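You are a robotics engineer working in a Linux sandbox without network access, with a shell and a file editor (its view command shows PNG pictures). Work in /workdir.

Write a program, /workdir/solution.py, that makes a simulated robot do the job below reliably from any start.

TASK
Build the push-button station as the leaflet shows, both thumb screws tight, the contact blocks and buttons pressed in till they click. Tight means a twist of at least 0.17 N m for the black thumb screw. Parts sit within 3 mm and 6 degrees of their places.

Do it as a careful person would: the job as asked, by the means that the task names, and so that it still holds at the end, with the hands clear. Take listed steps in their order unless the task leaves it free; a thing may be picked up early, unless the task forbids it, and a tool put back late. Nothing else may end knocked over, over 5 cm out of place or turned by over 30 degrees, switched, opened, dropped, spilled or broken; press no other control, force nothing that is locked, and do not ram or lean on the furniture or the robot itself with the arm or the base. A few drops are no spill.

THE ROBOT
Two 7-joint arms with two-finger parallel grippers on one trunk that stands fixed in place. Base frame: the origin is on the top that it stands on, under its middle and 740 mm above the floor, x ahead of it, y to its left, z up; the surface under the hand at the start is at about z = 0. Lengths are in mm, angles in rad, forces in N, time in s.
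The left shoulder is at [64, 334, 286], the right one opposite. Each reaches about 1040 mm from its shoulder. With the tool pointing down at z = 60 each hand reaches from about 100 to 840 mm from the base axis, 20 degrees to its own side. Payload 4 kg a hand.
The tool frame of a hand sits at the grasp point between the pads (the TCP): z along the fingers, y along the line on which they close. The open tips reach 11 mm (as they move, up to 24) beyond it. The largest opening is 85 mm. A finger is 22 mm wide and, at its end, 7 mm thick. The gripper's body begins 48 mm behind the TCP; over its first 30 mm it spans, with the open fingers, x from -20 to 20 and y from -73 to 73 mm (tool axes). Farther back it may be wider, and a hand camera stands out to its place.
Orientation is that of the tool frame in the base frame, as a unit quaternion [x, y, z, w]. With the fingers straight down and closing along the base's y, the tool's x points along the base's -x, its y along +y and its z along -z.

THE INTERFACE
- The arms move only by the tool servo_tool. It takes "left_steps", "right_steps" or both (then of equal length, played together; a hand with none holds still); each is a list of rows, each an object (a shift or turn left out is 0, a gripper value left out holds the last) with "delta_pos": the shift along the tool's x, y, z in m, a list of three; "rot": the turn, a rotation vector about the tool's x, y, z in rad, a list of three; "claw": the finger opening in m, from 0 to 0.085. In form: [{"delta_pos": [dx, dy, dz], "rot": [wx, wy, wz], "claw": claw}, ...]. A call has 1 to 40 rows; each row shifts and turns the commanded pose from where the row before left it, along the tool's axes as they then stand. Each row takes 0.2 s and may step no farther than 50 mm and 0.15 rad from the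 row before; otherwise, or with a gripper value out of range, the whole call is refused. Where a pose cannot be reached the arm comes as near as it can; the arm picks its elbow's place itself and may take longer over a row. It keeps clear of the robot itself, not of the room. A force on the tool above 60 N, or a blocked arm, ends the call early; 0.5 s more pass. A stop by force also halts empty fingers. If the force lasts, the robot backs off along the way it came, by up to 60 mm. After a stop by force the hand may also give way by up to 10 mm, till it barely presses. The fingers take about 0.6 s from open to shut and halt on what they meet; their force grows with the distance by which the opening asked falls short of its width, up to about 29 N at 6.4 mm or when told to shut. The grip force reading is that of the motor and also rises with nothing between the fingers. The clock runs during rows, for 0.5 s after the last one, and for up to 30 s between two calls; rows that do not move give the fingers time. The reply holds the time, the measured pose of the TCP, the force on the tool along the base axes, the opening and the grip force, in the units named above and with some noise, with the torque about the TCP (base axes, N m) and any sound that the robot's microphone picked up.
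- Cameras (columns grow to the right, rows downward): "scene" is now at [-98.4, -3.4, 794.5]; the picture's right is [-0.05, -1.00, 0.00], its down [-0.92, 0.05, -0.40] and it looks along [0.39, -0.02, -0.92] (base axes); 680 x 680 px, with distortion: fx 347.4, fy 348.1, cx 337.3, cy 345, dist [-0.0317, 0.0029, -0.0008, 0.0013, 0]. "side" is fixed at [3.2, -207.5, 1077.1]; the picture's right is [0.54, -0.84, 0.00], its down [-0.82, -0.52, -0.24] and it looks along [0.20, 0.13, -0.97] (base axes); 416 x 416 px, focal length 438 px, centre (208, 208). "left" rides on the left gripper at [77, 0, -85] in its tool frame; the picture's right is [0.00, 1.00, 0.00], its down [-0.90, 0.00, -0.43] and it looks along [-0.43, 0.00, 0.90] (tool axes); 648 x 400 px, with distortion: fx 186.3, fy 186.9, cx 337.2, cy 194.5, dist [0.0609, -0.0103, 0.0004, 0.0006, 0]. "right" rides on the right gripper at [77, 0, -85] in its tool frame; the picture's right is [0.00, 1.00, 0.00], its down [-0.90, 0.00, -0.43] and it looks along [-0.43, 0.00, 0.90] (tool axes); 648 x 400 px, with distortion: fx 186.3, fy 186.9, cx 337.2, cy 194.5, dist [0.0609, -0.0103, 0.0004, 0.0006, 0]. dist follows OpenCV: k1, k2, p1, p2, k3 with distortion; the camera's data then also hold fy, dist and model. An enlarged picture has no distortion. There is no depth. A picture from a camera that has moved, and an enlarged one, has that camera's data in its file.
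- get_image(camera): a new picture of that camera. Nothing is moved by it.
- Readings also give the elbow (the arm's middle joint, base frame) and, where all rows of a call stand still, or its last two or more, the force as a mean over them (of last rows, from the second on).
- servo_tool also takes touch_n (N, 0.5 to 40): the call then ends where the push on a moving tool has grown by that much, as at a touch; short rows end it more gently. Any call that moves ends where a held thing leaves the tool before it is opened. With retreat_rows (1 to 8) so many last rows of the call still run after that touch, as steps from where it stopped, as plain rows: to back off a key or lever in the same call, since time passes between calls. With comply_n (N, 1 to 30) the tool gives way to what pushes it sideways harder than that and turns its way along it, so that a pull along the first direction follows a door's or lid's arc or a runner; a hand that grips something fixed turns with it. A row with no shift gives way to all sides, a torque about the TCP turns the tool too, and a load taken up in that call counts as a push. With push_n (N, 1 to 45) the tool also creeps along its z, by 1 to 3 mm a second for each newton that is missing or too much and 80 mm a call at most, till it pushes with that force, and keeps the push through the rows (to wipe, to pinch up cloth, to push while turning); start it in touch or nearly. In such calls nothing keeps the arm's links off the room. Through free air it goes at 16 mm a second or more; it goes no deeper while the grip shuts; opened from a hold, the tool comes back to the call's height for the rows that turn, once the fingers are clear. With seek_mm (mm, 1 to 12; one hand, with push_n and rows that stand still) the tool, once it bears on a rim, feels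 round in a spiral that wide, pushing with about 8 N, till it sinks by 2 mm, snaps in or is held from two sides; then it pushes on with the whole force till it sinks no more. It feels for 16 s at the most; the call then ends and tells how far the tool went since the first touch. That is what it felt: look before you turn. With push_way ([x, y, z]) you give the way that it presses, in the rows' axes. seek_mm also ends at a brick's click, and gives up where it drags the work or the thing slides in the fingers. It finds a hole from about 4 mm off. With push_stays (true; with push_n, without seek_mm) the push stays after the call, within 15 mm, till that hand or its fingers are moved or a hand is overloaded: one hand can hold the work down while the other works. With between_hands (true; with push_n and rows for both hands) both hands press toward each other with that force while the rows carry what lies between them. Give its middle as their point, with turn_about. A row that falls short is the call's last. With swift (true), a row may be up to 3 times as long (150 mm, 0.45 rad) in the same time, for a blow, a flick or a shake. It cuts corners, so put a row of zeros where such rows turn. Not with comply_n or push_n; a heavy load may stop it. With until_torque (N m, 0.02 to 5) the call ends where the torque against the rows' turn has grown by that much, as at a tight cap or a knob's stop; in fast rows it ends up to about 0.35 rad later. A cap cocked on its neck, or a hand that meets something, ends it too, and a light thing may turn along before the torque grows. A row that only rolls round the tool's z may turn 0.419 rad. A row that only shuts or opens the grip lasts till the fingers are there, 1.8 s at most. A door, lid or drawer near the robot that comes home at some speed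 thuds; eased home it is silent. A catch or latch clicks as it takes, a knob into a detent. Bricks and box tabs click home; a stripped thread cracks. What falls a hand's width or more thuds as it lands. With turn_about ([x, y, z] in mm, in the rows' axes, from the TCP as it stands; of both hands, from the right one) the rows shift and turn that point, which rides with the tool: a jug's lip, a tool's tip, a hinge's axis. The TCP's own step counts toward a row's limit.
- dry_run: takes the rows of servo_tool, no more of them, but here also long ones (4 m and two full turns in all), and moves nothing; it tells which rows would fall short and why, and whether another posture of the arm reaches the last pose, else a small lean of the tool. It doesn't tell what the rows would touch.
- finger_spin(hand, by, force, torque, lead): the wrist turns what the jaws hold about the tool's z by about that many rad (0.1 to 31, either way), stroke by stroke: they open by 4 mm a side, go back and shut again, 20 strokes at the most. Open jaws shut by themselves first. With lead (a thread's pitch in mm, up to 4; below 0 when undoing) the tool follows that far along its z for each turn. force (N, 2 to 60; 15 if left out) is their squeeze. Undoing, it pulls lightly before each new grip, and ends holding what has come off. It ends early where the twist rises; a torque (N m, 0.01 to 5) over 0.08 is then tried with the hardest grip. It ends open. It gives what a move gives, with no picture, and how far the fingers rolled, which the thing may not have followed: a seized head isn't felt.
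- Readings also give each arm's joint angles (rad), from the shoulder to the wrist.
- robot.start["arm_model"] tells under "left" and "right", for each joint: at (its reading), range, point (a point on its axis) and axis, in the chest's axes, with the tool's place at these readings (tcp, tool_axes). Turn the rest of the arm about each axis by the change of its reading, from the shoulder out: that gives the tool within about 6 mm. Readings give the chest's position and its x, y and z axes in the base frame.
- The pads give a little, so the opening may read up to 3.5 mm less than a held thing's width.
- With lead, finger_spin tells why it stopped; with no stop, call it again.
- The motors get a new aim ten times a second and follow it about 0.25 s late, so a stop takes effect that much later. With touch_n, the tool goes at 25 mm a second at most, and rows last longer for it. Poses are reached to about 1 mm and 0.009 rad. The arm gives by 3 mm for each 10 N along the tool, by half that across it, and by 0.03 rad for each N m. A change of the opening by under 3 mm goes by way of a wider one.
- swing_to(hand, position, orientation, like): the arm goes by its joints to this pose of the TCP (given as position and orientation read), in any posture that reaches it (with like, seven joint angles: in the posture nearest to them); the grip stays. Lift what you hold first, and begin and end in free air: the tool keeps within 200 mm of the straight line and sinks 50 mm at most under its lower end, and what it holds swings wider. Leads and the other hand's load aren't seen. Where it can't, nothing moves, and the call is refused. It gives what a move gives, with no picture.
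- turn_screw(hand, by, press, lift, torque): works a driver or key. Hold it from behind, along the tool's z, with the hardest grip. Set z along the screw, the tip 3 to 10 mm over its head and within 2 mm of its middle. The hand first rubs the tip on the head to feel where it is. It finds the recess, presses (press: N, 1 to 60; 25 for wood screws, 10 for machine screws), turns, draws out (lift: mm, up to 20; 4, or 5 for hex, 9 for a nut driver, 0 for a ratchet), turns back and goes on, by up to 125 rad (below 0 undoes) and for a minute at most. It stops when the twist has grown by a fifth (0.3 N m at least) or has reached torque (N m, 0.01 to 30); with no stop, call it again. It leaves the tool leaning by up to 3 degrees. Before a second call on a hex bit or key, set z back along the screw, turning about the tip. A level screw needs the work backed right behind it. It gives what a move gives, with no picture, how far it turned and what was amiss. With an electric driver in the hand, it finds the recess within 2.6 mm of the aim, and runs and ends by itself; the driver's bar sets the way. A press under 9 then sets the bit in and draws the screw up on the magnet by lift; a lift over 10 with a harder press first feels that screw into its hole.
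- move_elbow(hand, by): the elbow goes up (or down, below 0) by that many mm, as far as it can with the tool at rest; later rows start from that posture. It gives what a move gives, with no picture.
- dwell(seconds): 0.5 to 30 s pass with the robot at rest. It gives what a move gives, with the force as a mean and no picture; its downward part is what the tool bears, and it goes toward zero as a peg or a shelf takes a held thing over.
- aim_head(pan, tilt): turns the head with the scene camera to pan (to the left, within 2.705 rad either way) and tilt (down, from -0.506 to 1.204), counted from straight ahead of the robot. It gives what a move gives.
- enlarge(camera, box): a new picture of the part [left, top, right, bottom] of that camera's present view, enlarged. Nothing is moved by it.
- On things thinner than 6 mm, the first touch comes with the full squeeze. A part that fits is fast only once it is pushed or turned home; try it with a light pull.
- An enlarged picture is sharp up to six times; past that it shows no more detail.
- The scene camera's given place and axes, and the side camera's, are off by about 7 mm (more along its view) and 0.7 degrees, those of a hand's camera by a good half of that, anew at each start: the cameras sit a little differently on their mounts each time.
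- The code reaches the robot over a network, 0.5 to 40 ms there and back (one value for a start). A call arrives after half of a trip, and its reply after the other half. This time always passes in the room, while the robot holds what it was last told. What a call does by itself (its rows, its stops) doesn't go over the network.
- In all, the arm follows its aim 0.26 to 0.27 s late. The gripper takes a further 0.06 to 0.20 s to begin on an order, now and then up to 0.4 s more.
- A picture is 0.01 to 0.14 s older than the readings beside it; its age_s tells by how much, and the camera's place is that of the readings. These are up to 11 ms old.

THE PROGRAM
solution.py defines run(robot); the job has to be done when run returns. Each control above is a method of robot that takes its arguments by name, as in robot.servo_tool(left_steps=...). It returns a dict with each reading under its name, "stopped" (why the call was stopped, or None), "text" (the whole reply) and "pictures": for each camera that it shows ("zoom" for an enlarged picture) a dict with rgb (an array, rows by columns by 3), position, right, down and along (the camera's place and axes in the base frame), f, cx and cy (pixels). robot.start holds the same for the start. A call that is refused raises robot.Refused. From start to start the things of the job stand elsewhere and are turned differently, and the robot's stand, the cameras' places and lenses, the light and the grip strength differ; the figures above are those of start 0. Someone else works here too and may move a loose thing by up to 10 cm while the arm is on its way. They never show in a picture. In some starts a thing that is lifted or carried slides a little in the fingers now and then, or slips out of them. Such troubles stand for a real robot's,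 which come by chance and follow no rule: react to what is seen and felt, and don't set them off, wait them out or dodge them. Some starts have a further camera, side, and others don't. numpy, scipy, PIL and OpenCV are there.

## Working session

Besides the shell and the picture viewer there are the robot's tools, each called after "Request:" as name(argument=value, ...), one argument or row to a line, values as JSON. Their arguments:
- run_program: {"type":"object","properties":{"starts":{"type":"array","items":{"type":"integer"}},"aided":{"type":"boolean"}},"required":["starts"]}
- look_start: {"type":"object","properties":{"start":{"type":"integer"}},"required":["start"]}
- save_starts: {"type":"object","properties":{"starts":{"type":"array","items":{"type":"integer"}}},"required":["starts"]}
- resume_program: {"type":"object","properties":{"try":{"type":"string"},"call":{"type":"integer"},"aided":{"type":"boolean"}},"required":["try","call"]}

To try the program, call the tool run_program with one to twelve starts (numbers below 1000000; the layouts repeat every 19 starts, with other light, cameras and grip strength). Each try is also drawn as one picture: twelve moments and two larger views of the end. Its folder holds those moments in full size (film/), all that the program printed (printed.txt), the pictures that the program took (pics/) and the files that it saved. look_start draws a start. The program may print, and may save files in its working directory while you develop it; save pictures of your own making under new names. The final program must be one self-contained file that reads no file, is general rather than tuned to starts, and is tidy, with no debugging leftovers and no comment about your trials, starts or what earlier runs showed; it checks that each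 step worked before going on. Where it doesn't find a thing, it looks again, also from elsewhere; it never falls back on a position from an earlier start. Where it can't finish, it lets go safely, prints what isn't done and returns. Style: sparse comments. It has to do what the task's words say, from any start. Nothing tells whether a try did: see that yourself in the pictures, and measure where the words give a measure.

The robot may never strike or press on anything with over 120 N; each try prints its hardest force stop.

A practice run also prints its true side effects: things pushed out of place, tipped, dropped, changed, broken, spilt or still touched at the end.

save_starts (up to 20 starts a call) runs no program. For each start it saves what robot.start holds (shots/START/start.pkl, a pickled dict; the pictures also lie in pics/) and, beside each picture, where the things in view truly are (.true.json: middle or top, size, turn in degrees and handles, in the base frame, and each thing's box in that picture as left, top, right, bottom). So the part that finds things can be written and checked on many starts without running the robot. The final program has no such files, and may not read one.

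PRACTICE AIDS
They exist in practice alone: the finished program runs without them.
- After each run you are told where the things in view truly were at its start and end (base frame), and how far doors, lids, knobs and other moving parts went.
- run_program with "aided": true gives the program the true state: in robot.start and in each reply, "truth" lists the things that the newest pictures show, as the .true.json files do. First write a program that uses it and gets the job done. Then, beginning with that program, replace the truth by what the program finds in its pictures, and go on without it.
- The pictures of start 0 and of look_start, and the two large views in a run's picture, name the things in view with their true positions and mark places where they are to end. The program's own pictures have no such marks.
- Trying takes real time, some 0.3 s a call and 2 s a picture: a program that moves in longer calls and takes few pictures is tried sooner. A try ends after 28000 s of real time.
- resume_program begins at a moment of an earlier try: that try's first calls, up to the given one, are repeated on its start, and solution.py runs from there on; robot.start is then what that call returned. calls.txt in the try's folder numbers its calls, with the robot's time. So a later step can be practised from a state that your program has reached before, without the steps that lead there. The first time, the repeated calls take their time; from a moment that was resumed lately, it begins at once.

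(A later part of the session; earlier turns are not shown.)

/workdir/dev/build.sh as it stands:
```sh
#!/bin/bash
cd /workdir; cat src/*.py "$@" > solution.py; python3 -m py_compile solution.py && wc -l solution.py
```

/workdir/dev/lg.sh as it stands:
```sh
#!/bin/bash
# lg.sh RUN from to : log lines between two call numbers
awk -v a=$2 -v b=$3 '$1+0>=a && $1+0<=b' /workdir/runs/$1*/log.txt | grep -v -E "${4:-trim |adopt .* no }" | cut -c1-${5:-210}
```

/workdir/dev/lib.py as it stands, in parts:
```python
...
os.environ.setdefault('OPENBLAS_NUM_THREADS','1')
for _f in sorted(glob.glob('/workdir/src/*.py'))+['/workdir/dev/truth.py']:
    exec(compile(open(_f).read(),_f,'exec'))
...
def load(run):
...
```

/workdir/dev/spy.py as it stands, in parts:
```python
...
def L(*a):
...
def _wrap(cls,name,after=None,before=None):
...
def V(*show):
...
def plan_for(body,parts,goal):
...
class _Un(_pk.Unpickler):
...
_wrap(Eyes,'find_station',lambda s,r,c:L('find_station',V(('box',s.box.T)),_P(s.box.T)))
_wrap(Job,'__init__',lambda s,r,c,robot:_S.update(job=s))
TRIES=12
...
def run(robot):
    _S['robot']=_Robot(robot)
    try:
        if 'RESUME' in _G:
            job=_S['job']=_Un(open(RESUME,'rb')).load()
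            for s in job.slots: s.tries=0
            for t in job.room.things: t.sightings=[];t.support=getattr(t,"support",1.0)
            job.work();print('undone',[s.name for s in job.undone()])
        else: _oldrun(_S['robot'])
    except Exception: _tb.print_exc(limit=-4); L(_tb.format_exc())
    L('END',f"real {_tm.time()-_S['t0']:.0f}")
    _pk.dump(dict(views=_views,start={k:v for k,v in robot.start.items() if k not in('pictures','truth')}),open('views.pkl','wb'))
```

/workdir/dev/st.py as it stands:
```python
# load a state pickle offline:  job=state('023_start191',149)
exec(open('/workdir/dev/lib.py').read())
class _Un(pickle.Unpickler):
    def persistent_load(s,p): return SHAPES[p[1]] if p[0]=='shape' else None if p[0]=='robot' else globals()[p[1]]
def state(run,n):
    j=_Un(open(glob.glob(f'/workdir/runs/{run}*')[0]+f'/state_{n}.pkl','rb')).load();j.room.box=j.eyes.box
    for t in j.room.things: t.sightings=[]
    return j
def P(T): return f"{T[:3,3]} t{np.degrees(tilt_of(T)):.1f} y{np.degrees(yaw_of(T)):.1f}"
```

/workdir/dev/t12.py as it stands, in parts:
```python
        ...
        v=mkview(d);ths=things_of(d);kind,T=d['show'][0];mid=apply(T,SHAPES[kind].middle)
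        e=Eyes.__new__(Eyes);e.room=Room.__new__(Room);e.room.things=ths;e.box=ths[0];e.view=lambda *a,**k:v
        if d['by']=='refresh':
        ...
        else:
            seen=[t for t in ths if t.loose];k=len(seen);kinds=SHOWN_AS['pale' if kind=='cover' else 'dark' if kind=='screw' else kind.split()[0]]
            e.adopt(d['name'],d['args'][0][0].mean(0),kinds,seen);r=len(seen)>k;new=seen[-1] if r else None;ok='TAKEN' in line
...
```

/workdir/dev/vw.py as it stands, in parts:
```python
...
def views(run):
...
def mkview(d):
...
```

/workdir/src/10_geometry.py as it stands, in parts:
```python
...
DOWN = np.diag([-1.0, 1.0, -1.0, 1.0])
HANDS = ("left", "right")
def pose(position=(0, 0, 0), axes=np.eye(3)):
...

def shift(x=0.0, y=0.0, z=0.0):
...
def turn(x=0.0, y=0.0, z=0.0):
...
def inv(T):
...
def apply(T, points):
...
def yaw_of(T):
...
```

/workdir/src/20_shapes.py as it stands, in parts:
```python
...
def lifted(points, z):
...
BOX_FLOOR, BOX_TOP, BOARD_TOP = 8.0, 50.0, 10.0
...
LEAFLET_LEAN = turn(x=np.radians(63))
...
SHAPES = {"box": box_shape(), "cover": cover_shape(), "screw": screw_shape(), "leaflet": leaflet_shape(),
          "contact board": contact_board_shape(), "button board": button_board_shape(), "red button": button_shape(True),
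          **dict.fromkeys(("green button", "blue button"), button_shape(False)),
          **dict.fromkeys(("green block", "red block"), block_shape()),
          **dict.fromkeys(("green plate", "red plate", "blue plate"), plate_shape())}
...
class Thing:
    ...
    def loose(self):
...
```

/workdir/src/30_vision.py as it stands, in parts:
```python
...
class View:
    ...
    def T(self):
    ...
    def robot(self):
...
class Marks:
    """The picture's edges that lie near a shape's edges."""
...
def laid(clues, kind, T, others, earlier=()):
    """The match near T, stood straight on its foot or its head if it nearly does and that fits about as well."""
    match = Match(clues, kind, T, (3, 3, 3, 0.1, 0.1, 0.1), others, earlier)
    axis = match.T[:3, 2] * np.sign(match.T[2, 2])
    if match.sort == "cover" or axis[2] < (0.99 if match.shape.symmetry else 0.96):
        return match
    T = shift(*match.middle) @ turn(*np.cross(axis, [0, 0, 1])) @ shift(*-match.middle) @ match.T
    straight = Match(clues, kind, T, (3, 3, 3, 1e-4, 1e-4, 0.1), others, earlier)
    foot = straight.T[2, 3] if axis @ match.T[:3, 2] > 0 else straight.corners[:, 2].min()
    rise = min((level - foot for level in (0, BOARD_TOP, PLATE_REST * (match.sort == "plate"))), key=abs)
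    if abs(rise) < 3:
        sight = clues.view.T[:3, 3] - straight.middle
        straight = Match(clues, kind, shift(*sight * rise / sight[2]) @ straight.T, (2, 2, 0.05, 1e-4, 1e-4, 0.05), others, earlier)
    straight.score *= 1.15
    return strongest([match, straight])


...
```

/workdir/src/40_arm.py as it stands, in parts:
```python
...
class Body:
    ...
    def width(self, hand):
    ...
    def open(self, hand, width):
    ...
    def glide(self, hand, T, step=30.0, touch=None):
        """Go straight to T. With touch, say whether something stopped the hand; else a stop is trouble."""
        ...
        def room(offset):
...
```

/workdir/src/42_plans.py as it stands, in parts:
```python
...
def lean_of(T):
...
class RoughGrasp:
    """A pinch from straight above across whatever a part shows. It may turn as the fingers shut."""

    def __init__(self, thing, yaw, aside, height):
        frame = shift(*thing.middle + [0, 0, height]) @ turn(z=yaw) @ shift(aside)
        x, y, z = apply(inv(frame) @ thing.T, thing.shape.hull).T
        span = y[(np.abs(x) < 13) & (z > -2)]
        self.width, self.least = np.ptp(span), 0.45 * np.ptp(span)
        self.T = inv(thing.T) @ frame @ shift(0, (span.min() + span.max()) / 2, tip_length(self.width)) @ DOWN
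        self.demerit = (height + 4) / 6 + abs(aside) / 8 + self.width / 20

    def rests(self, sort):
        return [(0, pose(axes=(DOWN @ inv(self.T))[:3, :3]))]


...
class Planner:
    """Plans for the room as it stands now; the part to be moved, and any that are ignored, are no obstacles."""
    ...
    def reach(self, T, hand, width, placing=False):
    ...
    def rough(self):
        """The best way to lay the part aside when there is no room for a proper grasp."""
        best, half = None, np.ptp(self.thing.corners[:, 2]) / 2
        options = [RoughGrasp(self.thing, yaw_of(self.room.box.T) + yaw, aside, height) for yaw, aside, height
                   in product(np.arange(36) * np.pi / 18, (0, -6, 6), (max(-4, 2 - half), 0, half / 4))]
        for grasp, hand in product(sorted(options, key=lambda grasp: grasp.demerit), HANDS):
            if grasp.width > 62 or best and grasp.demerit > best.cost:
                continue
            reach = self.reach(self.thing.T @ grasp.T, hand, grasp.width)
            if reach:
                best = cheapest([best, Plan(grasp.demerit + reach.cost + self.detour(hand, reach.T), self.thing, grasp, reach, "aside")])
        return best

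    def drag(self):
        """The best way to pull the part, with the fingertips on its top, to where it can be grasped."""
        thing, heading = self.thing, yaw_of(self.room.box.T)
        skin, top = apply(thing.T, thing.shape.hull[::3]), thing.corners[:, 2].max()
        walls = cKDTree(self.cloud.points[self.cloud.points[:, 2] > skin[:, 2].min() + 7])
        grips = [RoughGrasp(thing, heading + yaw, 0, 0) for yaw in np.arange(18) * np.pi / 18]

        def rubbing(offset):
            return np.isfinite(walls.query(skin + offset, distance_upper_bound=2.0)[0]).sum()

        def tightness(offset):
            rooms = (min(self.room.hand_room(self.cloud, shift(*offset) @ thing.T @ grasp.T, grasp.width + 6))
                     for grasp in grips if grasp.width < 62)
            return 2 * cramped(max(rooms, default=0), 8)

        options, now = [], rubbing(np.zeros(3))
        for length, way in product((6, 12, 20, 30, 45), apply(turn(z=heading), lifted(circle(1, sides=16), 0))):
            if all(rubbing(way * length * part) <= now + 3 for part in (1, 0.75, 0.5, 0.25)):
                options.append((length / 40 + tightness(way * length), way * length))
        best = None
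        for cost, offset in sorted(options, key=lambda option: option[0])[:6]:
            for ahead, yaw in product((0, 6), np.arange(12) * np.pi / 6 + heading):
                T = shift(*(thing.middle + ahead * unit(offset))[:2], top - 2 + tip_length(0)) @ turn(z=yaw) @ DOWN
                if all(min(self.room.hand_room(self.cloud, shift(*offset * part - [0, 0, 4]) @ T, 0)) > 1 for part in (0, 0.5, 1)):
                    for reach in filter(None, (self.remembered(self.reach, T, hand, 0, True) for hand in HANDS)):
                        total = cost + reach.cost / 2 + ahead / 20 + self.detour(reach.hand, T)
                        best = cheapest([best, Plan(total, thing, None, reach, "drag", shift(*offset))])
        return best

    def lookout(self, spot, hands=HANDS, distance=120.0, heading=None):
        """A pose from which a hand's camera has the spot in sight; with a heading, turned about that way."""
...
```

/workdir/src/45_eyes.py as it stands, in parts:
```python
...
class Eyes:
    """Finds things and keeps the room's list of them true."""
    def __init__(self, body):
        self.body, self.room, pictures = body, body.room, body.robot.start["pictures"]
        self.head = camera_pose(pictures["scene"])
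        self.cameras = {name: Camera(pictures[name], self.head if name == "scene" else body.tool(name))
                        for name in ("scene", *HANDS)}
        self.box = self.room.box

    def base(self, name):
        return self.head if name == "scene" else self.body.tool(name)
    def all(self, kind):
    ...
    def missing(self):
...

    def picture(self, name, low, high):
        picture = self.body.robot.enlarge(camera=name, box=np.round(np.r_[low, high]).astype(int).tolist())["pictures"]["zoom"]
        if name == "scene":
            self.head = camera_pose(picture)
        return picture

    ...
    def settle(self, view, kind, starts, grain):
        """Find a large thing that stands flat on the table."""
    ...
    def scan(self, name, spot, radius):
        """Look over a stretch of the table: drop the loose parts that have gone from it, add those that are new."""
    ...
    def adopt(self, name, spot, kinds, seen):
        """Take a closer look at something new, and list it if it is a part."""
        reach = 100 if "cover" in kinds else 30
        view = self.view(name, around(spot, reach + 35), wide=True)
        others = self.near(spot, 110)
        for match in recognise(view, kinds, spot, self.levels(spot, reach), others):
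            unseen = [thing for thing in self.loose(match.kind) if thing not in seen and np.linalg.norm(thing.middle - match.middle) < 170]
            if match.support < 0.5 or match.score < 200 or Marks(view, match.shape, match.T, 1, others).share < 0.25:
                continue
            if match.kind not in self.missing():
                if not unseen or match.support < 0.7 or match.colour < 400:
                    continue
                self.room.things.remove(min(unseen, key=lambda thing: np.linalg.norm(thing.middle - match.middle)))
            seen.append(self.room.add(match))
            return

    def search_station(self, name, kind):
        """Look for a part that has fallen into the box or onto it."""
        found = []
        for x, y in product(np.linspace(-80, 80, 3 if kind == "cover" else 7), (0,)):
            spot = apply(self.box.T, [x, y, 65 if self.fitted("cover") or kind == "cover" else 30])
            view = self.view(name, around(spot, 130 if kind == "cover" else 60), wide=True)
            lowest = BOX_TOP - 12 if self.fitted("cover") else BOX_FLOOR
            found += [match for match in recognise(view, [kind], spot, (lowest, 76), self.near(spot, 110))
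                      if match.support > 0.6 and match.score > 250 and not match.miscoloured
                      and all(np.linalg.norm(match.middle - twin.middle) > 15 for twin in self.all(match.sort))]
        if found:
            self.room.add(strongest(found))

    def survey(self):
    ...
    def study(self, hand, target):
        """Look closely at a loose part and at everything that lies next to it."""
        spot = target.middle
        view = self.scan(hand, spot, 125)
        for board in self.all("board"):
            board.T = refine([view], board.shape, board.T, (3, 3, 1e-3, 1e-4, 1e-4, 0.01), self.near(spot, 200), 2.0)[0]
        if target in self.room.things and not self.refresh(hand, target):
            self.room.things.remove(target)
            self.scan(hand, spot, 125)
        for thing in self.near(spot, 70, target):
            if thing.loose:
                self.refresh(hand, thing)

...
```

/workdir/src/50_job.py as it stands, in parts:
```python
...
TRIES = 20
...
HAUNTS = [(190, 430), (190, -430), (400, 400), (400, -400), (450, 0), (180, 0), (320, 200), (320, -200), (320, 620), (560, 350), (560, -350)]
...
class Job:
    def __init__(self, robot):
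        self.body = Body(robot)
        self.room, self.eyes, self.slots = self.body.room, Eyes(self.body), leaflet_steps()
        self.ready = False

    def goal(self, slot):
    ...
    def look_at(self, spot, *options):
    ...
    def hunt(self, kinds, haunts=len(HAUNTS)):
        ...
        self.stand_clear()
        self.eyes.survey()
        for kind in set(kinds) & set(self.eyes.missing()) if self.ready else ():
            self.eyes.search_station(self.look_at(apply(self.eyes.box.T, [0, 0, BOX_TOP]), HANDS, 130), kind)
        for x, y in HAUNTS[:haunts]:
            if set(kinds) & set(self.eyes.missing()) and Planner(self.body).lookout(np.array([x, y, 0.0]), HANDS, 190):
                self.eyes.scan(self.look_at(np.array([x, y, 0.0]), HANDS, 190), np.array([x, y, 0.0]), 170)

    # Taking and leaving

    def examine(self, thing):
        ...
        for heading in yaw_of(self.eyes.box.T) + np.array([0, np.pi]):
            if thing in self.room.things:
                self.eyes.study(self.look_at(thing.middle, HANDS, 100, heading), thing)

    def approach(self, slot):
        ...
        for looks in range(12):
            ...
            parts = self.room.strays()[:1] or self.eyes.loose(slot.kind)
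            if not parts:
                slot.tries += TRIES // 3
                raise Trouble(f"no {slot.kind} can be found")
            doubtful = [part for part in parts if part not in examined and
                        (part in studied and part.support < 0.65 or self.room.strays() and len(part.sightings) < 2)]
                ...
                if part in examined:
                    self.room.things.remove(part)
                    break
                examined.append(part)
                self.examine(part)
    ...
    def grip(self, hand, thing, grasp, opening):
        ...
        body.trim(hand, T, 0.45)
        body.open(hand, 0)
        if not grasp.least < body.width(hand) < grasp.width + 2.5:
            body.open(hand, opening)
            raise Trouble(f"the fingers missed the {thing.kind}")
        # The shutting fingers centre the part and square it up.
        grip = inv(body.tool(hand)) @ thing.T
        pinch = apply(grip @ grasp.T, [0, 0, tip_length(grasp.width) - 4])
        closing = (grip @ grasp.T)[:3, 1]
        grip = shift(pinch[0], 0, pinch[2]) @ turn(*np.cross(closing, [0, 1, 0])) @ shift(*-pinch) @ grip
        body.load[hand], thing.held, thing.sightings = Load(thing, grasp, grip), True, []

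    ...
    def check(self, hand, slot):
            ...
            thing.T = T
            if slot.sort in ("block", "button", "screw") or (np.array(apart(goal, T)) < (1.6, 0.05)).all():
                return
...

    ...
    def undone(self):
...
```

View /workdir/dev/out.png

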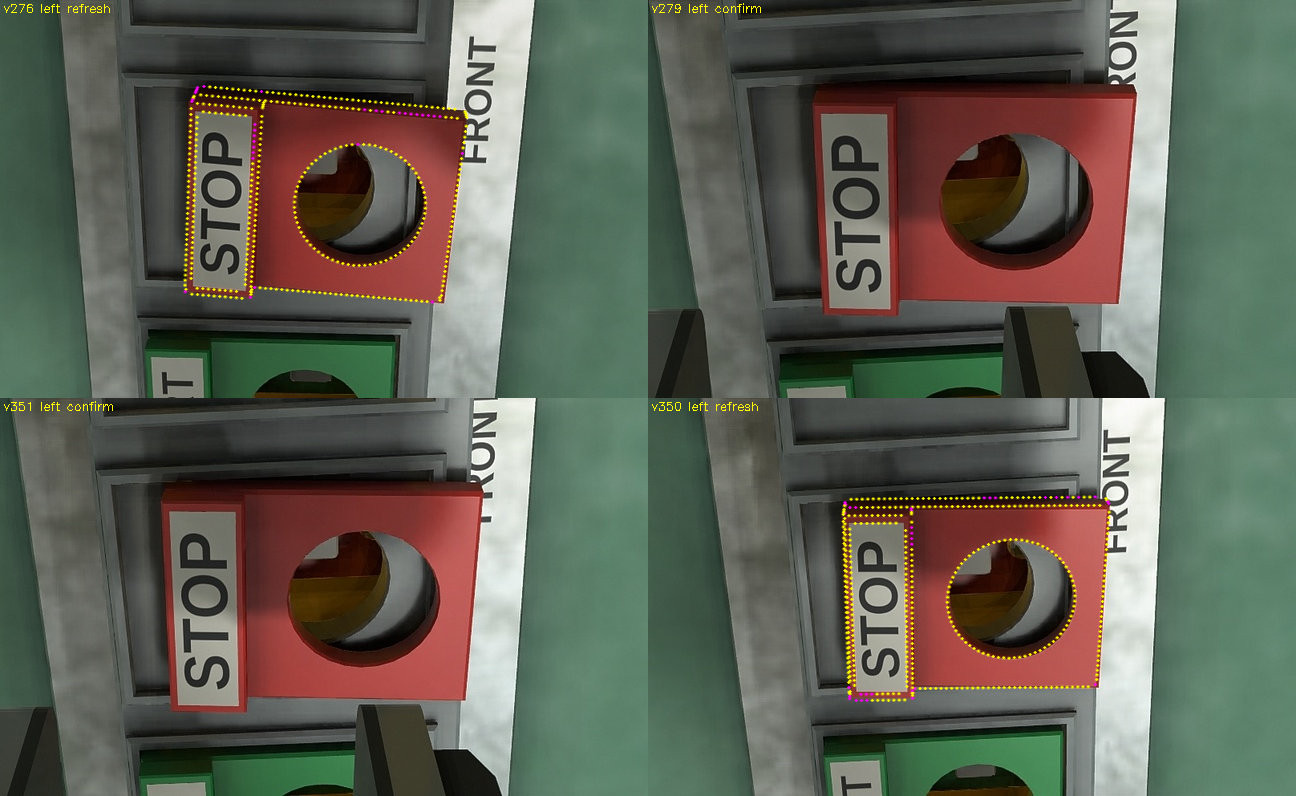

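```bash
cd /workdir; cat > dev/ed.py <<'E'
def sub(f,a,b):
    f='/workdir/src/'+{'g':'10_geometry','s':'20_shapes','v':'30_vision','a':'40_arm','p':'42_plans','e':'45_eyes','j':'50_job'}[f]+'.py'
    s=open(f).read(); assert s.count(a)==1,(f,a,s.count(a)); open(f,'w').write(s.replace(a,b))
E
python3 - <<'E'
exec(open('dev/ed.py').read())
sub('j','< (1.6, 0.05)','< (2.3, 0.05)')
sub('j','''        body.open(hand, 0)
        if not grasp.least <''','''        body.open(hand, 0)
        if body.width(hand) < 1.5:
            # The part may lie lower than it seemed.
            body.open(hand, opening)
            if body.glide(hand, T @ shift(z=4), step=1.5, touch=2):
                body.glide(hand, body.aim[hand] @ shift(z=-0.5))
            thing.T = body.aim[hand] @ inv(T) @ thing.T
            body.open(hand, 0)
        if not grasp.least <''')
sub('v','''    straight.score *= 1.15
''','''    straight.score *= 1.15 if foot < 40 else 1
''')
sub('p','''    """A pinch from straight above across whatever a part shows. It may turn as the fingers shut."""

    def __init__(self, thing, yaw, aside, height):
        frame = shift(*thing.middle + [0, 0, height]) @ turn(z=yaw) @ shift(aside)
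''','''    """A pinch from above across whatever a part shows. It may turn as the fingers shut."""

    def __init__(self, thing, yaw, aside=0.0, height=0.0, lean=0.0):
        frame = shift(*thing.middle + [0, 0, height]) @ turn(z=yaw) @ turn(y=lean) @ shift(aside)
''')
sub('p','''        self.demerit = (height + 4) / 6 + abs(aside) / 8 + self.width / 20

    def rests(self, sort):
        return [(0, pose(axes=(DOWN @ inv(self.T))[:3, :3]))]
''','''        self.demerit = (height + 4) / 6 + abs(aside) / 8 + self.width / 20 + 3 * lean
        self.attitude = turn(z=-yaw) @ pose(axes=thing.T[:3, :3])

    def rests(self, sort):
        return [(0, self.attitude)]
''')
sub('p','''        options = [RoughGrasp(self.thing, yaw_of(self.room.box.T) + yaw, aside, height) for yaw, aside, height
                   in product(np.arange(36) * np.pi / 18, (0, -6, 6), (max(-4, 2 - half), 0, half / 4))]
''','''        yaws = yaw_of(self.room.box.T) + np.arange(36) * np.pi / 18
        options = [RoughGrasp(self.thing, *way) for way in product(yaws, (0, -6, 6), (max(-4, 2 - half), 0, half / 4), (0, 0.45, 0.85))]
''')
sub('p','''RoughGrasp(thing, heading + yaw, 0, 0)''','''RoughGrasp(thing, heading + yaw)''')
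sub('e','''        self.box = self.room.box

''','''        self.box, self.mirages = self.room.box, []

''')
sub('e','''    def picture(self, name, low, high):''','''    def dismiss(self, thing):
        """Strike off a part that isn't where it seemed to be, and don't be taken in by the same sight again."""
        self.room.things = [known for known in self.room.things if known is not thing]
        self.mirages.append(thing)

    def dismissed(self, match):
        return any(thing.kind == match.kind and np.linalg.norm(thing.middle - match.middle) < 22 for thing in self.mirages)

    def picture(self, name, low, high):''')
sub('e','''Marks(view, match.shape, match.T, 1, others).share < 0.25:
''','''Marks(view, match.shape, match.T, 1, others).share < 0.25 or self.dismissed(match):
''')
sub('e','''and not match.miscoloured
''','''and not match.miscoloured and not self.dismissed(match)
''')
sub('e','''            self.scan(hand, spot, 125)
        for thing in''','''            self.scan(hand, spot, 125)
        if all(np.linalg.norm(thing.middle - spot) > 22 for thing in self.loose(target.kind)):
            self.dismiss(target)
        for thing in''')
sub('j','''        self.ready = False
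''','''        self.ready, self.hunts = False, 0
''')
sub('j','''        self.eyes.survey()
        for kind in set(kinds) & set(self.eyes.missing()) if self.ready else ():
            self.eyes.search_station(self.look_at(apply(self.eyes.box.T, [0, 0, BOX_TOP]), HANDS, 130), kind)
        for x, y in HAUNTS[:haunts]:
            if set(kinds) & set(self.eyes.missing()) and Planner(self.body).lookout(np.array([x, y, 0.0]), HANDS, 190):
                self.eyes.scan(self.look_at(np.array([x, y, 0.0]), HANDS, 190), np.array([x, y, 0.0]), 170)
''','''        self.eyes.survey()
        heading = 2.4 * self.hunts if self.hunts else None
        for kind in set(kinds) & set(self.eyes.missing()) if self.ready else ():
            self.eyes.search_station(self.look_at(apply(self.eyes.box.T, [0, 0, BOX_TOP]), HANDS, 130, heading), kind)
        for spot in lifted(np.array(HAUNTS[:haunts]), 0.0):
            if set(kinds) & set(self.eyes.missing()) and Planner(self.body).lookout(spot, HANDS, 190):
                self.eyes.scan(self.look_at(spot, HANDS, 190, heading), spot, 170)
        self.hunts += self.ready and bool(set(kinds) & set(self.eyes.missing()))
''')
sub('j','''            if thing in self.room.things:
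                self.eyes.study(self.look_at(thing.middle, HANDS, 100, heading), thing)
''','''            if thing in self.room.things and Planner(self.body).lookout(thing.middle, HANDS, 100):
                self.eyes.study(self.look_at(thing.middle, HANDS, 100, heading), thing)
''')
sub('j','''            if not parts:
                slot.tries += TRIES // 3
''','''            if not parts:
                slot.tries += TRIES // 3
                self.eyes.forget()
''')
sub('j','''                    self.room.things.remove(part)
                    break
''','''                    self.eyes.dismiss(part)
                    break
''')
sub('e','''    def dismissed(self, match):''','''    def forget(self):
        """Begin afresh with the loose parts: one may have been taken for another."""
        self.room.things, self.mirages = [thing for thing in self.room.things if not thing.loose], []

    def dismissed(self, match):''')
E
cat > dev/t22.py <<'E'
exec(open('/workdir/dev/st.py').read())
job=state('032_start304',437);b=job.body
slot=job.undone()[0];print(slot.name)
b.room.things=[t for t in b.room.things if not(t.sort=='screw' and t.loose)]
for x,y in ((85,18),(72,0),(60,50),(20,75),(130,334),(64,270),(64,400),(0,334)):
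  for name,R in (('head',turn(x=np.pi)),('side0',turn(x=1.5)),('side90',turn(z=np.pi/2)@turn(x=1.5)),('side180',turn(z=np.pi)@turn(x=1.5)),('side270',turn(z=-np.pi/2)@turn(x=1.5))):
    S=SHAPES['screw'];T=shift(x,y)@R@shift(*-S.middle);T[2,3]-=apply(T,S.corners)[:,2].min()
    th=Thing('screw',T);b.room.things.append(th);t0=time.time()
    p=plan_for(b,[th],job.goal(slot));b.room.things.remove(th)
    print((x,y),name,p and (p.purpose,p.reach.hand,round(p.cost,1),round(np.degrees(lean_of(p.reach.T))),type(p.grasp).__name__,p.grasp and round(p.grasp.width)),f'{time.time()-t0:.1f}')
E
python3 dev/t22.py
```

```text
right screw
(85, 18) head ('aside', 'right', np.float64(4.9), 26, 'RoughGrasp', 22) 5.0
(85, 18) side0 ('aside', 'right', np.float64(5.7), 26, 'RoughGrasp', 34) 3.8
(85, 18) side90 ('fit', 'right', np.float64(5.2), 26, 'Grasp', 22) 2.0
(85, 18) side180 ('aside', 'right', np.float64(5.3), 26, 'RoughGrasp', 35) 4.2
(85, 18) side270 ('aside', 'right', np.float64(5.4), 26, 'RoughGrasp', 23) 3.0
(72, 0) head None 4.4
(72, 0) side0 None 3.2
(72, 0) side90 None 4.5
(72, 0) side180 None 3.9
(72, 0) side270 None 5.0
(60, 50) head ('pass', 'right', np.float64(7.9), 15, 'Grasp', 5) 6.2
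(60, 50) side0 ('aside', 'right', np.float64(5.3), 26, 'RoughGrasp', 26) 2.7
(60, 50) side90 ('aside', 'right', np.float64(5.7), 26, 'RoughGrasp', 35) 3.4
(60, 50) side180 ('aside', 'right', np.float64(9.6), 18, 'Grasp', 22) 0.9
(60, 50) side270 ('aside', 'right', np.float64(5.7), 26, 'RoughGrasp', 35) 3.1
(20, 75) head ('pass', 'right', np.float64(7.3), 15, 'Grasp', 5) 6.2
(20, 75) side0 ('aside', 'right', np.float64(4.9), 26, 'RoughGrasp', 29) 3.4
(20, 75) side90 ('aside', 'right', np.float64(4.9), 26, 'RoughGrasp', 31) 3.7
(20, 75) side180 ('aside', 'right', np.float64(7.7), 11, 'Grasp', 22) 0.7
(20, 75) side270 ('aside', 'right', np.float64(5.1), 26, 'RoughGrasp', 34) 3.1
(130, 334) head ('pass', 'right', np.float64(9.1), 30, 'Grasp', 5) 2.5
(130, 334) side0 ('aside', 'right', np.float64(5.8), 49, 'RoughGrasp', 24) 3.8
(130, 334) side90 ('fit', 'right', np.float64(5.4), 26, 'Grasp', 22) 2.4
(130, 334) side180 ('aside', 'right', np.float64(6.3), 49, 'RoughGrasp', 34) 3.8
(130, 334) side270 ('aside', 'left', np.float64(14.5), 49, 'Grasp', 22) 1.8
(64, 270) head ('pass', 'left', np.float64(10.2), 45, 'Grasp', 5) 5.2
(64, 270) side0 ('fit', 'left', np.float64(6.3), 41, 'Grasp', 22) 2.6
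(64, 270) side90 ('aside', 'left', np.float64(7.1), 49, 'RoughGrasp', 27) 2.6
(64, 270) side180 ('aside', 'left', np.float64(6.6), 49, 'RoughGrasp', 21) 3.0
(64, 270) side270 ('aside', 'left', np.float64(7.2), 49, 'RoughGrasp', 33) 2.4
(64, 400) head ('pass', 'left', np.float64(9.4), 45, 'Grasp', 5) 6.4
(64, 400) side0 ('aside', 'left', np.float64(14.5), 49, 'Grasp', 22) 1.1
(64, 400) side90 ('aside', 'left', np.float64(6.8), 49, 'RoughGrasp', 24) 3.0
(64, 400) side180 ('fit', 'left', np.float64(6.0), 41, 'Grasp', 22) 0.9
(64, 400) side270 ('aside', 'left', np.float64(6.9), 49, 'RoughGrasp', 27) 3.4
(0, 334) head ('pass', 'left', np.float64(10.9), 45, 'Grasp', 5) 2.7
(0, 334) side0 ('aside', 'right', np.float64(7.0), 49, 'RoughGrasp', 34) 2.5
(0, 334) side90 ('aside', 'right', np.float64(6.6), 49, 'RoughGrasp', 21) 2.8
(0, 334) side180 ('aside', 'right', np.float64(7.1), 49, 'RoughGrasp', 34) 2.3
(0, 334) side270 ('fit', 'left', np.float64(6.8), 41, 'Grasp', 22) 1.4
```

```bash
cd /workdir; python3 - <<'E'
exec(open('dev/ed.py').read())
sub('e','''        if all(np.linalg.norm(thing.middle - spot) > 22 for''','''        if target not in self.room.things and all(np.linalg.norm(thing.middle - spot) > 22 for''')
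sub('e','''        """Strike off a part that isn't where it seemed to be, and don't be taken in by the same sight again."""
''','''        """Strike off a part that isn't where it seemed to be. A sight that has misled twice is then ignored."""
''')
sub('e','''        return any(thing.kind == match.kind and np.linalg.norm(thing.middle - match.middle) < 22 for thing in self.mirages)
''','''        return sum(thing.kind == match.kind and np.linalg.norm(thing.middle - match.middle) < 25 for thing in self.mirages) > 1
''')
s=open('dev/spy.py').read()
s=s.replace("job=_S['job']=_Un(open(RESUME,'rb')).load()","job=_S['job']=_Un(open(RESUME if isinstance(RESUME,str) else RESUME[min(RESUME,key=lambda t:abs(t-robot.start['time']))],'rb')).load();job.hunts=getattr(job,'hunts',0);job.eyes.mirages=[]")
s=s.replace("_wrap(Job,'__init__'","_wrap(Eyes,'dismiss',lambda s,r,c,t:L('dismiss',t.kind,t.middle))\n_wrap(Job,'__init__'")
open('dev/spy.py','w').write(s)
E
cat > dev/t23.py <<'E'
# furnish regression
exec(open('/workdir/dev/t10.py').read().split("def replay")[0])
for run in sys.argv[1:]:
    D=views(run);V=[d for d in D['views'] if d['by']=='furnish'];d=V[len(V)//2]
    v=mkview(d);e=Eyes.__new__(Eyes)
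    starts = [shift(x, y) @ turn(z=yaw - np.pi / 2) @ LEAFLET_LEAN for x, y, yaw in product(range(320, 640, 20), range(-400, 401, 25), np.linspace(-0.45, 0.45, 7))]
    m=e.settle(v,'leaflet',starts,4.0);old=[T for k,T,*_ in D['views'][-1]['things'] if k=='leaflet'][0]
    print(run,m.T[:3,3],np.degrees(yaw_of(m.T)).round(1),round(float(m.support),2),'old',old[:3,3],np.degrees(yaw_of(old)).round(1))
E
python3 dev/t23.py 032_start300 032_start301 032_start302 032_start303 032_start304 032_start305 032_start306 032_start307; time python3 dev/t12.py 032_start302 032_start306 032_start307 | cut -c1-220
grep -n "begin" runs/032_start304/log.txt | sed -n 6,9p; grep -E "^43[5-8] " runs/032_start304/calls.txt;  grep "begin" runs/031_start192/log.txt | tail -4; grep -E "^(67[5-8]|51[4-7]) " runs/031_start192/calls.txt;  grep -E "^122[5-8] " runs/031_start199/calls.txt;  grep -E "^97[3-6] " runs/031_start201/calls.txt
```

```text
032_start300 [478.47  77.     0.  ] -92.1 0.86 old [478.51  77.05   0.  ] -92.2
032_start301 [469.25 131.9    0.  ] -89.7 0.89 old [469.13 132.13   0.  ] -89.9
032_start302 [467.42 -85.33   0.  ] -92.5 0.88 old [467.41 -85.31   0.  ] -92.5
032_start303 [524.08  17.1    0.  ] -92.1 0.88 old [523.98  17.29   0.  ] -92.2
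032_start304 [494.91   6.7    0.  ] -83.8 0.88 old [494.95   6.75   0.  ] -83.9
032_start305 [487.33 -58.76   0.  ] -85.6 0.88 old [487.47 -58.82   0.  ] -85.6
032_start306 [ 515.73 -122.11    0.  ] -86.7 0.91 old [ 515.76 -122.14    0.  ] -86.6
032_start307 [467.8  -39.01   0.  ] -93.1 0.88 old [467.72 -39.19   0.  ] -93.1
103: 213    321 == begin left screw try 1
151: 311    533 == begin left screw try 2
212: 437    965 == begin right screw try 1
281: 589   1333 == begin right screw try 6
435 964.8 s servo_tool
436 964.8 s enlarge
437 966.4 s enlarge
438 969.6 s swing_to
 481    805 == begin left screw try 3
 516   1031 == begin right screw try 1
 677   1386 == begin right screw try 6
 836   1746 == begin right screw try 11
514 1031.1 s servo_tool
515 1031.1 s enlarge
516 1032.3 s enlarge
517 1037.4 s swing_to
675 1385.2 s swing_to
676 1386.2 s servo_tool
677 1386.2 s enlarge
678 1394.5 s swing_to
1225 2185.8 s enlarge
1226 2197.3 s swing_to
1227 2198.8 s servo_tool
1228 2198.8 s enlarge
973 1803.1 s enlarge
974 1804.9 s enlarge
975 1810.9 s swing_to
976 1814.0 s swing_toTraceback (most recent call last):
  File "/workdir/dev/t12.py", line 17, in <module>
    e.adopt(d['name'],d['args'][0][0].mean(0),kinds,seen);r=len(seen)>k;new=seen[-1] if r else None;ok='TAKEN' in line
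    ~~~~~~~^^^^^^^^^^^^^^^^^^^^^^^^^^^^^^^^^^^^^^^^^^^^^^
  File "/workdir/src/45_eyes.py", line 225, in adopt
    if match.support < 0.5 or match.score < 200 or Marks(view, match.shape, match.T, 1, others).share < 0.25 or self.dismissed(match):
                                                                                                                ~~~~~~~~~~~~~~^^^^^^^
  File "/workdir/src/45_eyes.py", line 62, in dismissed
    return sum(thing.kind == match.kind and np.linalg.norm(thing.middle - match.middle) < 25 for thing in self.mirages) > 1
                                                                                                          ^^^^^^^^^^^^
AttributeError: 'Eyes' object has no attribute 'mirages'

real	0m2.741s
user	0m2.613s
sys	0m0.132s
```

```bash
cd /workdir; sed -i "s/e.box=ths\[0\];e.view/e.box=ths[0];e.mirages=[];e.view/; s/'dark' if/'plain' if/" dev/t12.py; time python3 dev/t12.py 032_start302 032_start306 032_start307 | cut -c1-220; grep -E "^122[2-5] " runs/031_start199/calls.txt; ls runs/031_start199/ | grep state_12
cat > dev/x2.py <<'E'
RESUME={965:'/workdir/runs/032_start304/state_437.pkl',1031:'/workdir/runs/031_start192/state_516.pkl',2184:'/workdir/runs/031_start199/state_1227.pkl',1803:'/workdir/runs/031_start201/state_975.pkl'}
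E
dev/build.sh dev/spy.py dev/x2.py
```

```text
032_start302 adopt scene v18 TAKEN cover [367.3 234.2  19.9] t10 s0.91 c6597 sc11105 => True ('cover', array([370.11, 235.73,  15.06]), 10)
032_start306 adopt scene v18 TAKEN cover [395.4 336.5  13.6] t1 s0.89 c9262 sc13773 => True ('cover', array([396.9 , 337.54,  11.3 ]), 1)
032_start306 adopt scene v24 TAKEN screw [269.6 193.   26. ] t0 s0.79 c354 sc611 => True ('screw', array([274.48, 195.56,  16.  ]), 0)
032_start306 adopt scene v30 TAKEN green button [ 418.8 -345.6   24.1] t0 s0.83 c419 sc1151 => True ('green button', array([ 420.3 , -346.6 ,   22.04]), 0)
032_start307 adopt scene v18 TAKEN cover [352.9 186.1  23.4] t1 s0.81 c8431 sc11851 => True ('cover', array([355.98, 187.19,  18.12]), 2)
032_start307 adopt scene v21 TAKEN red block [119.1  47.5  17.9] t10 s0.89 c677 sc1382 => True ('red block', array([117.51,  48.77,  16.65]), 0)
032_start307 adopt scene v26 TAKEN screw [216.8 289.2  20.6] t0 s0.88 c389 sc709 => True ('screw', array([216.09, 288.52,  22.33]), 0)
032_start307 adopt scene v29 TAKEN green button [ 397.6 -343.1   17.2] t0 s0.71 c480 sc935 => True ('green button', array([ 399.45, -344.37,   14.16]), 0)
032_start307 adopt scene v30 TAKEN red plate [ 203.3 -448.5   21.7] t0 s0.78 c139 sc510 => False None
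032_start307 adopt scene v31 TAKEN blue plate [ 191.8 -311.5   25.3] t0 s0.79 c822 sc1609 => True ('blue plate', array([ 193.18, -312.88,   21.7 ]), 0)
032_start307 refresh v61 True red button [171.4 -35.1  23.1] t1 s0.79 c688 sc992 moved [-0.1 -1.9 -3.2] => True ('red button', array([170.88, -33.12,  24.58]), 0)
108 11 86.76894068717957
1222 2182.1 s swing_to
1223 2183.9 s servo_tool
1224 2183.9 s enlarge
1225 2185.8 s enlarge
state_1227.pkl
2571 solution.py
real	1m27.697s
user	1m27.535s
sys	0m0.488s
```

Request:
resume_program(
  try="032_start304",
  call=436,
)

```text
start 304: the program ran to its end; ended at 1607 s after 315 calls; force stops 0; side effects: none; picture: runs/033_start304/film.png
truly, at the start (base frame, mm): station box middle [361.0, -79.0, 25.0], turned 95.0 degrees; station cover middle [156.0, 236.0, 7.0], turned -95.0 degrees; green legend plate middle [254.0, -321.0, 22.0], turned -89.0 degrees; red legend plate middle [255.0, -389.0, 22.0], turned -89.0 degrees; blue legend plate middle [253.0, -253.0, 22.0], turned -89.0 degrees; green contact block middle [220.0, 126.0, 27.0], turned -165.0 degrees; red contact block middle [197.0, -100.0, 17.0], turned 75.0 degrees; green contact block middle [437.0, 70.0, 17.0], turned -1.0 degrees; black thumb screw middle [222.0, 313.0, 26.0], turned 139.0 degrees; black thumb screw middle [233.0, 75.0, 16.0], turned 99.0 degrees; green push button middle [150.0, -216.0, 17.0], turned -134.0 degrees; red push button middle [400.0, -421.0, 35.0], turned -84.0 degrees; blue push button middle [314.0, -373.0, 27.0], turned -135.0 degrees; button station leaflet middle [584.0, 15.0, 133.0], turned -84.0 degrees; button board middle [307.0, -320.0, 16.0], turned -89.0 degrees
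truly, at the end (base frame, mm): station box middle [361.0, -79.0, 25.0], turned 95.0 degrees; station cover middle [361.0, -79.0, 53.0], turned 95.0 degrees; green legend plate middle [364.0, -127.0, 63.0], turned 95.0 degrees; red legend plate middle [360.0, -80.0, 63.0], turned 95.0 degrees; blue legend plate middle [356.0, -32.0, 63.0], turned 94.0 degrees; green contact block middle [362.0, -31.0, 25.0], turned -85.0 degrees; red contact block middle [366.0, -78.0, 26.0], turned 95.0 degrees; green contact block middle [370.0, -126.0, 25.0], turned -86.0 degrees; black thumb screw middle [368.0, -166.0, 60.0], turned 36.0 degrees; black thumb screw middle [354.0, 8.0, 60.0], turned -78.0 degrees; green push button middle [370.0, -127.0, 60.0], turned -124.0 degrees; red push button middle [366.0, -79.0, 68.0], turned -80.0 degrees; blue push button middle [362.0, -31.0, 60.0], turned -161.0 degrees
undone []
```

Request:
resume_program(
  try="031_start192",
  call=515,
)

```text
start 192: the program ran to its end; ended at 2349 s after 765 calls; force stops 0; side effects: pb screw on the floor; picture: runs/034_start192/film.png
truly, at the start (base frame, mm): station box middle [250.0, -20.0, 25.0], turned -26.0 degrees; station cover middle [394.0, 335.0, 17.0], turned -83.0 degrees; green legend plate middle [266.0, -260.0, 22.0], turned -90.0 degrees; red legend plate middle [266.0, -328.0, 22.0], turned -90.0 degrees; blue legend plate middle [266.0, -192.0, 22.0], turned -90.0 degrees; green contact block middle [429.0, 83.0, 17.0], turned 42.0 degrees; red contact block middle [243.0, 315.0, 27.0], turned 68.0 degrees; green contact block middle [165.0, 133.0, 17.0], turned 129.0 degrees; black thumb screw middle [177.0, 359.0, 16.0], turned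 -29.0 degrees; black thumb screw middle [270.0, 192.0, 26.0], turned 54.0 degrees; green push button middle [416.0, -344.0, 27.0], turned 141.0 degrees; red push button middle [434.0, -103.0, 25.0], turned -16.0 degrees; blue push button middle [207.0, -399.0, 17.0], turned -176.0 degrees; button board middle [319.0, -260.0, 16.0], turned -90.0 degrees; button station leaflet middle [605.0, -119.0, 133.0], turned -87.0 degrees; contact board middle [316.0, 284.0, 13.0], turned -89.0 degrees
truly, at the end (base frame, mm): station box middle [249.0, -21.0, 25.0], turned -25.0 degrees; station cover middle [249.0, -20.0, 53.0], turned -25.0 degrees; green legend plate middle [266.0, -260.0, 22.0], turned -90.0 degrees; red legend plate middle [266.0, -328.0, 22.0], turned -90.0 degrees; blue legend plate middle [266.0, -192.0, 22.0], turned -90.0 degrees; green contact block middle [204.0, -5.0, 25.0], turned 155.0 degrees; red contact block middle [247.0, -25.0, 26.0], turned 155.0 degrees; green contact block middle [291.0, -45.0, 26.0], turned 155.0 degrees; black thumb screw middle [171.0, 16.0, 60.0], turned -75.0 degrees; black thumb screw middle [-570.0, 2.0, -728.0], turned -163.0 degrees; green push button middle [416.0, -344.0, 27.0], turned 141.0 degrees; red push button middle [434.0, -103.0, 25.0], turned -16.0 degrees; blue push button middle [207.0, -399.0, 17.0], turned -176.0 degrees
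75 ['right screw'] advance: Trouble('no screw can be found')
265 ['right screw'] advance: Trouble("the screw doesn't lie as it did")
545 ['right screw'] advance: Trouble('no screw can be found')
696 ['right screw'] advance: Trouble('no screw can be found')
undone ['right screw', 'left green plate', 'middle red plate', 'right blue plate', 'left green button', 'right blue button', 'middle red button']
```

```bash
cd /workdir; dev/lg.sh 033_start304 0 130 'trim |adopt .* no |scan scene|spin|push' 190 | head -60; echo; dev/lg.sh 034_start192 0 330 'trim |scan scene|spin|push' 190 | grep -v -E "scan .*gone \[\] missing \['screw'\]|adopt .* no (green|red|blue|cover)" | head -70
```

```text
   0    965 == begin right screw try 1
   0    965 == hunt 
  17    982 search_station screw v13 []
  21    997 scan left v14 [190. 430.   0.] gone [] missing ['screw']
  27   1012 adopt right v18 TAKEN screw [ 182.6 -473.9   16. ] t180 s0.88 c271 sc676
  27   1012 scan right v16 [ 190. -430.    0.] gone [] missing []
  27   1012 PLAN screw right cost 7.1/0.3 w4.6+22 lean 165 slant 15 pass at [ 182.6 -473.9   16. ] 13.2s
  30   1036 scan right v19 [ 182.6 -473.9   16. ] gone [] missing []
  31   1036 refresh v20 True screw [ 182.5 -473.4   16. ] t180 s0.83 c267 sc643 moved [-0.2  0.5 -0. ] t180 n1
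  31   1036 PLAN screw right cost 6.6/0.3 w4.6+22 lean 165 slant 15 pass at [ 182.5 -473.4   16. ] 6.1s
  32   1036 == take 
  36   1046 confirm v21 True s0.81 moved [-0.2  0.1  0. ]
  43   1054 in_hand v22 True change [-0.1  0.2 -0.2] [-0.   0.1  0. ] vs nominal [-0.2  0.2  0.2] [-0.  0.  0.] ['0.74/360', '0.76/338'] w 4.5
  43   1054 == hand_over 
  48   1070 in_hand v23 True change [ 0.1  0.  -0.1] [ 0.1 -0.1 -0. ] vs nominal [-0.1  0.2  0. ] [ 0.1 -0.  -0. ] ['0.67/311', '0.69/326'] w 4.5
  60   1083 in_hand v24 True change [-0.9 -0.1  0.3] [ 0.   0.7 -0. ] vs nominal [-1.2 -0.1  0.5] [ 0.   0.8 -0. ] ['0.76/555', '0.79/582'] w 22.3
  60   1083 == deliver  right screw
  65   1098 in_hand v25 True change [-0.2  0.1  0.3] [-0.1  0.   0. ] vs nominal [-1.4 -0.   0.8] [-0.1  0.8  0. ] ['0.79/596', '0.75/573'] w 22.3
  66   1098 station v26 near True [-0.15 -0.53  0.11] [0.89, 0.72] [0.89, 0.72]
  86   1305 station v27 wide True [ 0.8   0.68 -0.25] [0.99, 0.93] [0.92, 0.94]
  87   1305 seat v28 screw s0.81 [86.2 -0.2 44.5] t2.3 y-0.2
  87   1305 == end right screw part True done True real 1320 cpu 41 peak 234 MB
  87   1305 == begin left green plate try 1
  87   1305 PLAN green plate left cost 1.2/0.0 w11.8+22 lean 0 slant 0 fit at [ 252.7 -320.    25.6] 0.4s
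  90   1312 scan left v29 [ 252.7 -320.    25.6] gone [] missing []
  91   1312 refresh v30 True green plate [ 253.7 -320.5   21.7] t0 s0.99 c-430 sc643 moved [ 0.9 -0.5 -3.9] t0 n1
  92   1312 refresh v31 True blue plate [ 252.6 -252.4   21.7] t0 s0.91 c751 sc1791 moved [-0.8  1.3  0. ] t0 n1
  93   1312 refresh v32 True red plate [ 254.8 -388.7   21.7] t0 s0.99 c544 sc1797 moved [-0.7  1.1  0. ] t0 n1
  94   1312 refresh v33 True blue button [ 314.  -372.8   27.2] t0 s0.98 c386 sc1422 moved [-0.8  0.9  0. ] t0 n1
  94   1312 PLAN green plate left cost 0.7/0.0 w11.8+22 lean 0 slant 0 fit at [ 253.7 -320.5   21.7] 0.2s
  95   1312 == take 
  99   1319 confirm v34 True s0.95 moved [ 0.1  0.1 -0. ]
 106   1327 in_hand v35 True change [-0.2  0.1  0.1] [-0.2  0.1 -0.1] vs nominal [ 0.   0.1 -0.2] [-0.2  0.1 -0.1] ['0.84/668', '0.89/690'] w 12.1
 106   1327 == deliver  left green plate
 111   1337 in_hand v36 True change [-0.3 -0.   0.5] [-0.   0.4  0.1] vs nominal [-0.3  0.1  0.3] [-0.2  0.5 -0. ] ['0.94/1018', '0.95/943'] w 12.1
 112   1337 station v37 near True [-0.29 -0.3   0.18] [1.0, 0.84] [1.0, 0.84]
 128   1355 station v38 wide True [ 0.49 -0.4  -0.14] [0.99, 0.86] [0.99, 0.84]
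 129   1355 seat v39 green plate s0.52 [-48.1   1.3  58.1] t0.8 y0.1
 129   1355 == end left green plate part True done True real 1386 cpu 48 peak 234 MB
 129   1355 == begin middle red plate try 1
 129   1355 PLAN red plate left cost 2.9/0.2 w11.8+9 lean 7 slant 7 fit at [ 254.8 -388.7   21.7] 1.0s

   0   1031 == begin right screw try 1
   0   1031 == hunt 
  17   1048 search_station screw v13 []
  36   1103 adopt right v21 no screw [ 314.9 -388.    23.9] t79 s0.13 c-106 sc-24
  42   1120 adopt left v24 no screw [381.9 143.6  18.2] t51 s0.24 c-152 sc-55
  48   1124 adopt left v28 no screw [ 253.1 -160.4   24.4] t62 s0.29 c-19 sc17
  57   1158 adopt left v31 no screw [ 368.4 -334.    30.7] t165 s0.25 c-91 sc-5
  58   1158 adopt left v32 no screw [ 358.5 -192.4   22.8] t95 s0.33 c-113 sc7
  66   1173 adopt left v35 no screw [437.7 329.9  15.1] t68 s0.33 c-120 sc-22
  75   1190 TROUBLE no screw can be found [85.3, 85.0]
  75   1190 == recover
  77   1199 == hunt 
  80   1206 adopt scene v43 TAKEN green plate [ 266.2 -260.7   21.7] t0 s0.80 c797 sc1601
  81   1206 adopt scene v44 TAKEN red button [ 434.1 -102.6   24.6] t0 s0.70 c1245 sc1635
  82   1206 adopt scene v45 TAKEN blue plate [ 266.6 -192.8   20.4] t3 s0.81 c890 sc1496
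  86   1206 adopt scene v49 TAKEN green button [ 420.5 -346.5   21.2] t0 s0.88 c458 sc1232
  87   1206 adopt scene v50 TAKEN red plate [ 266.3 -328.7   21.7] t0 s0.86 c822 sc1765
  88   1206 adopt scene v51 TAKEN blue button [ 208.  -400.    17.2] t0 s0.70 c467 sc931
  90   1206 adopt scene v53 no screw [ 43.2 286.   16.1] t4 s0.36 c52 sc35
 100   1226 search_station screw v61 ['screw [291.5 -45.6  68.3] t174 s0.71 c142 sc257']
 100   1226 == review
 103   1238 station v62 wide True [-0.76  0.7  -0.31] [0.96, 0.92] [0.95, 0.92]
 103   1238 == begin right screw try 6
 103   1238 == examine 
 107   1254 scan right v63 [291.5 -45.6  68.3] gone [] missing []
 108   1254 refresh v64 False screw [284.5 -59.2  72.1] t77 s0.59 c30 sc111 moved [0. 0. 0.] t174 n0
 110   1254 dismiss screw [291.5 -45.6  68.3]
 110   1254 == hunt 
 127   1272 search_station screw v80 ['screw [291.8 -45.7  66.5] t170 s0.69 c156 sc294']
 127   1272 == examine 
 131   1287 scan right v81 [291.8 -45.7  66.5] gone [] missing []
 132   1287 refresh v82 False screw [285.2 -60.1  70.2] t77 s0.57 c21 sc109 moved [0. 0. 0.] t170 n0
 134   1287 dismiss screw [291.8 -45.7  66.5]
 134   1287 == hunt 
 151   1306 search_station screw v98 []
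 160   1327 adopt right v102 no screw [ 309.2 -388.9   20. ] t69 s0.35 c-88 sc-9
 161   1327 adopt right v103 no screw [  69.7 -374.7   12.9] t45 s0.58 c30 sc56
 166   1338 adopt left v105 no screw [406.4 253.5  20.9] t101 s0.26 c-112 sc-20
 172   1347 adopt right v108 no screw [ 366.5 -330.7   18.9] t86 s0.37 c37 sc83
 178   1359 adopt left v111 no screw [ 434.7 -171.7   25.4] t70 s0.22 c-82 sc-20
 179   1359 adopt left v112 no screw [ 352.2 -184.2   19.3] t69 s0.16 c-122 sc-8
 187   1371 adopt left v116 no screw [390.9 182.6  20.3] t90 s0.34 c-181 sc-42
 191   1377 adopt left v118 TAKEN screw [ 364.1 -258.8   32. ] t6 s0.94 c316 sc576
 191   1377 scan left v117 [ 320. -200.    0.] gone [] missing []
 191   1377 PLAN screw left cost 0.6/0.1 w22.5+14 lean 0 slant 6 fit at [ 364.1 -258.8   32. ] 0.6s
 194   1384 scan left v119 [ 364.1 -258.8   32. ] gone [] missing []
 195   1384 refresh v120 False screw [ 360.3 -259.2   24.5] t31 s0.62 c-60 sc142 moved [0. 0. 0.] t6 n0
 197   1384 adopt left v122 no screw [ 428.9 -275.    21.3] t89 s0.26 c-230 sc-47
 198   1384 adopt left v123 no screw [ 368.2 -193.8   21.3] t94 s0.37 c-105 sc21
 198   1384 dismiss screw [ 364.1 -258.8   32. ]
 199   1384 refresh v124 True green plate [ 265.5 -259.9   21.7] t0 s0.83 c797 sc1706 moved [-0.6  0.7 -0. ] t0 n1
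 199   1384 == hunt 
 216   1404 search_station screw v138 []
 225   1425 adopt right v142 no screw [ 324.2 -389.6   21.1] t69 s0.35 c-89 sc-9
 231   1436 adopt left v145 no screw [426.5 249.8  19. ] t79 s0.31 c-121 sc-30
 243   1457 adopt left v151 no screw [ 433.1 -187.2   21.5] t70 s0.33 c-82 sc-23
 244   1457 adopt left v152 no screw [ 370.8 -189.8   28. ] t53 s0.27 c-133 sc-6
 252   1470 adopt left v156 no screw [389.8 180.1  13.3] t92 s0.16 c-112 sc-14
 256   1477 adopt left v158 TAKEN screw [ 365.2 -259.2   32.4] t4 s0.98 c291 sc580
 256   1477 scan left v157 [ 320. -200.    0.] gone [] missing []
 256   1477 PLAN screw left cost 0.6/0.0 w22.5+14 lean 0 slant 4 fit at [ 365.2 -259.2   32.4] 0.4s
 259   1483 scan left v159 [ 365.2 -259.2   32.4] gone [] missing []
 260   1483 refresh v160 True screw [ 362.6 -257.8   26.3] t25 s0.92 c37 sc331 moved [-2.5  1.4 -6.1] t25 n1
 260   1483 PLAN screw left cost 3.7/1.4 w22.5+6 lean 22 slant 2 fit at [ 362.6 -257.8   26.3] 2.6s
 261   1483 == take 
 265   1489 confirm v161 False s0.58 moved [0. 0. 0.]
 265   1489 TROUBLE the screw doesn't lie as it did [28.4, 85.0]
 265   1489 == recover
 269   1494 == hunt 
 286   1509 search_station screw v175 []
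```

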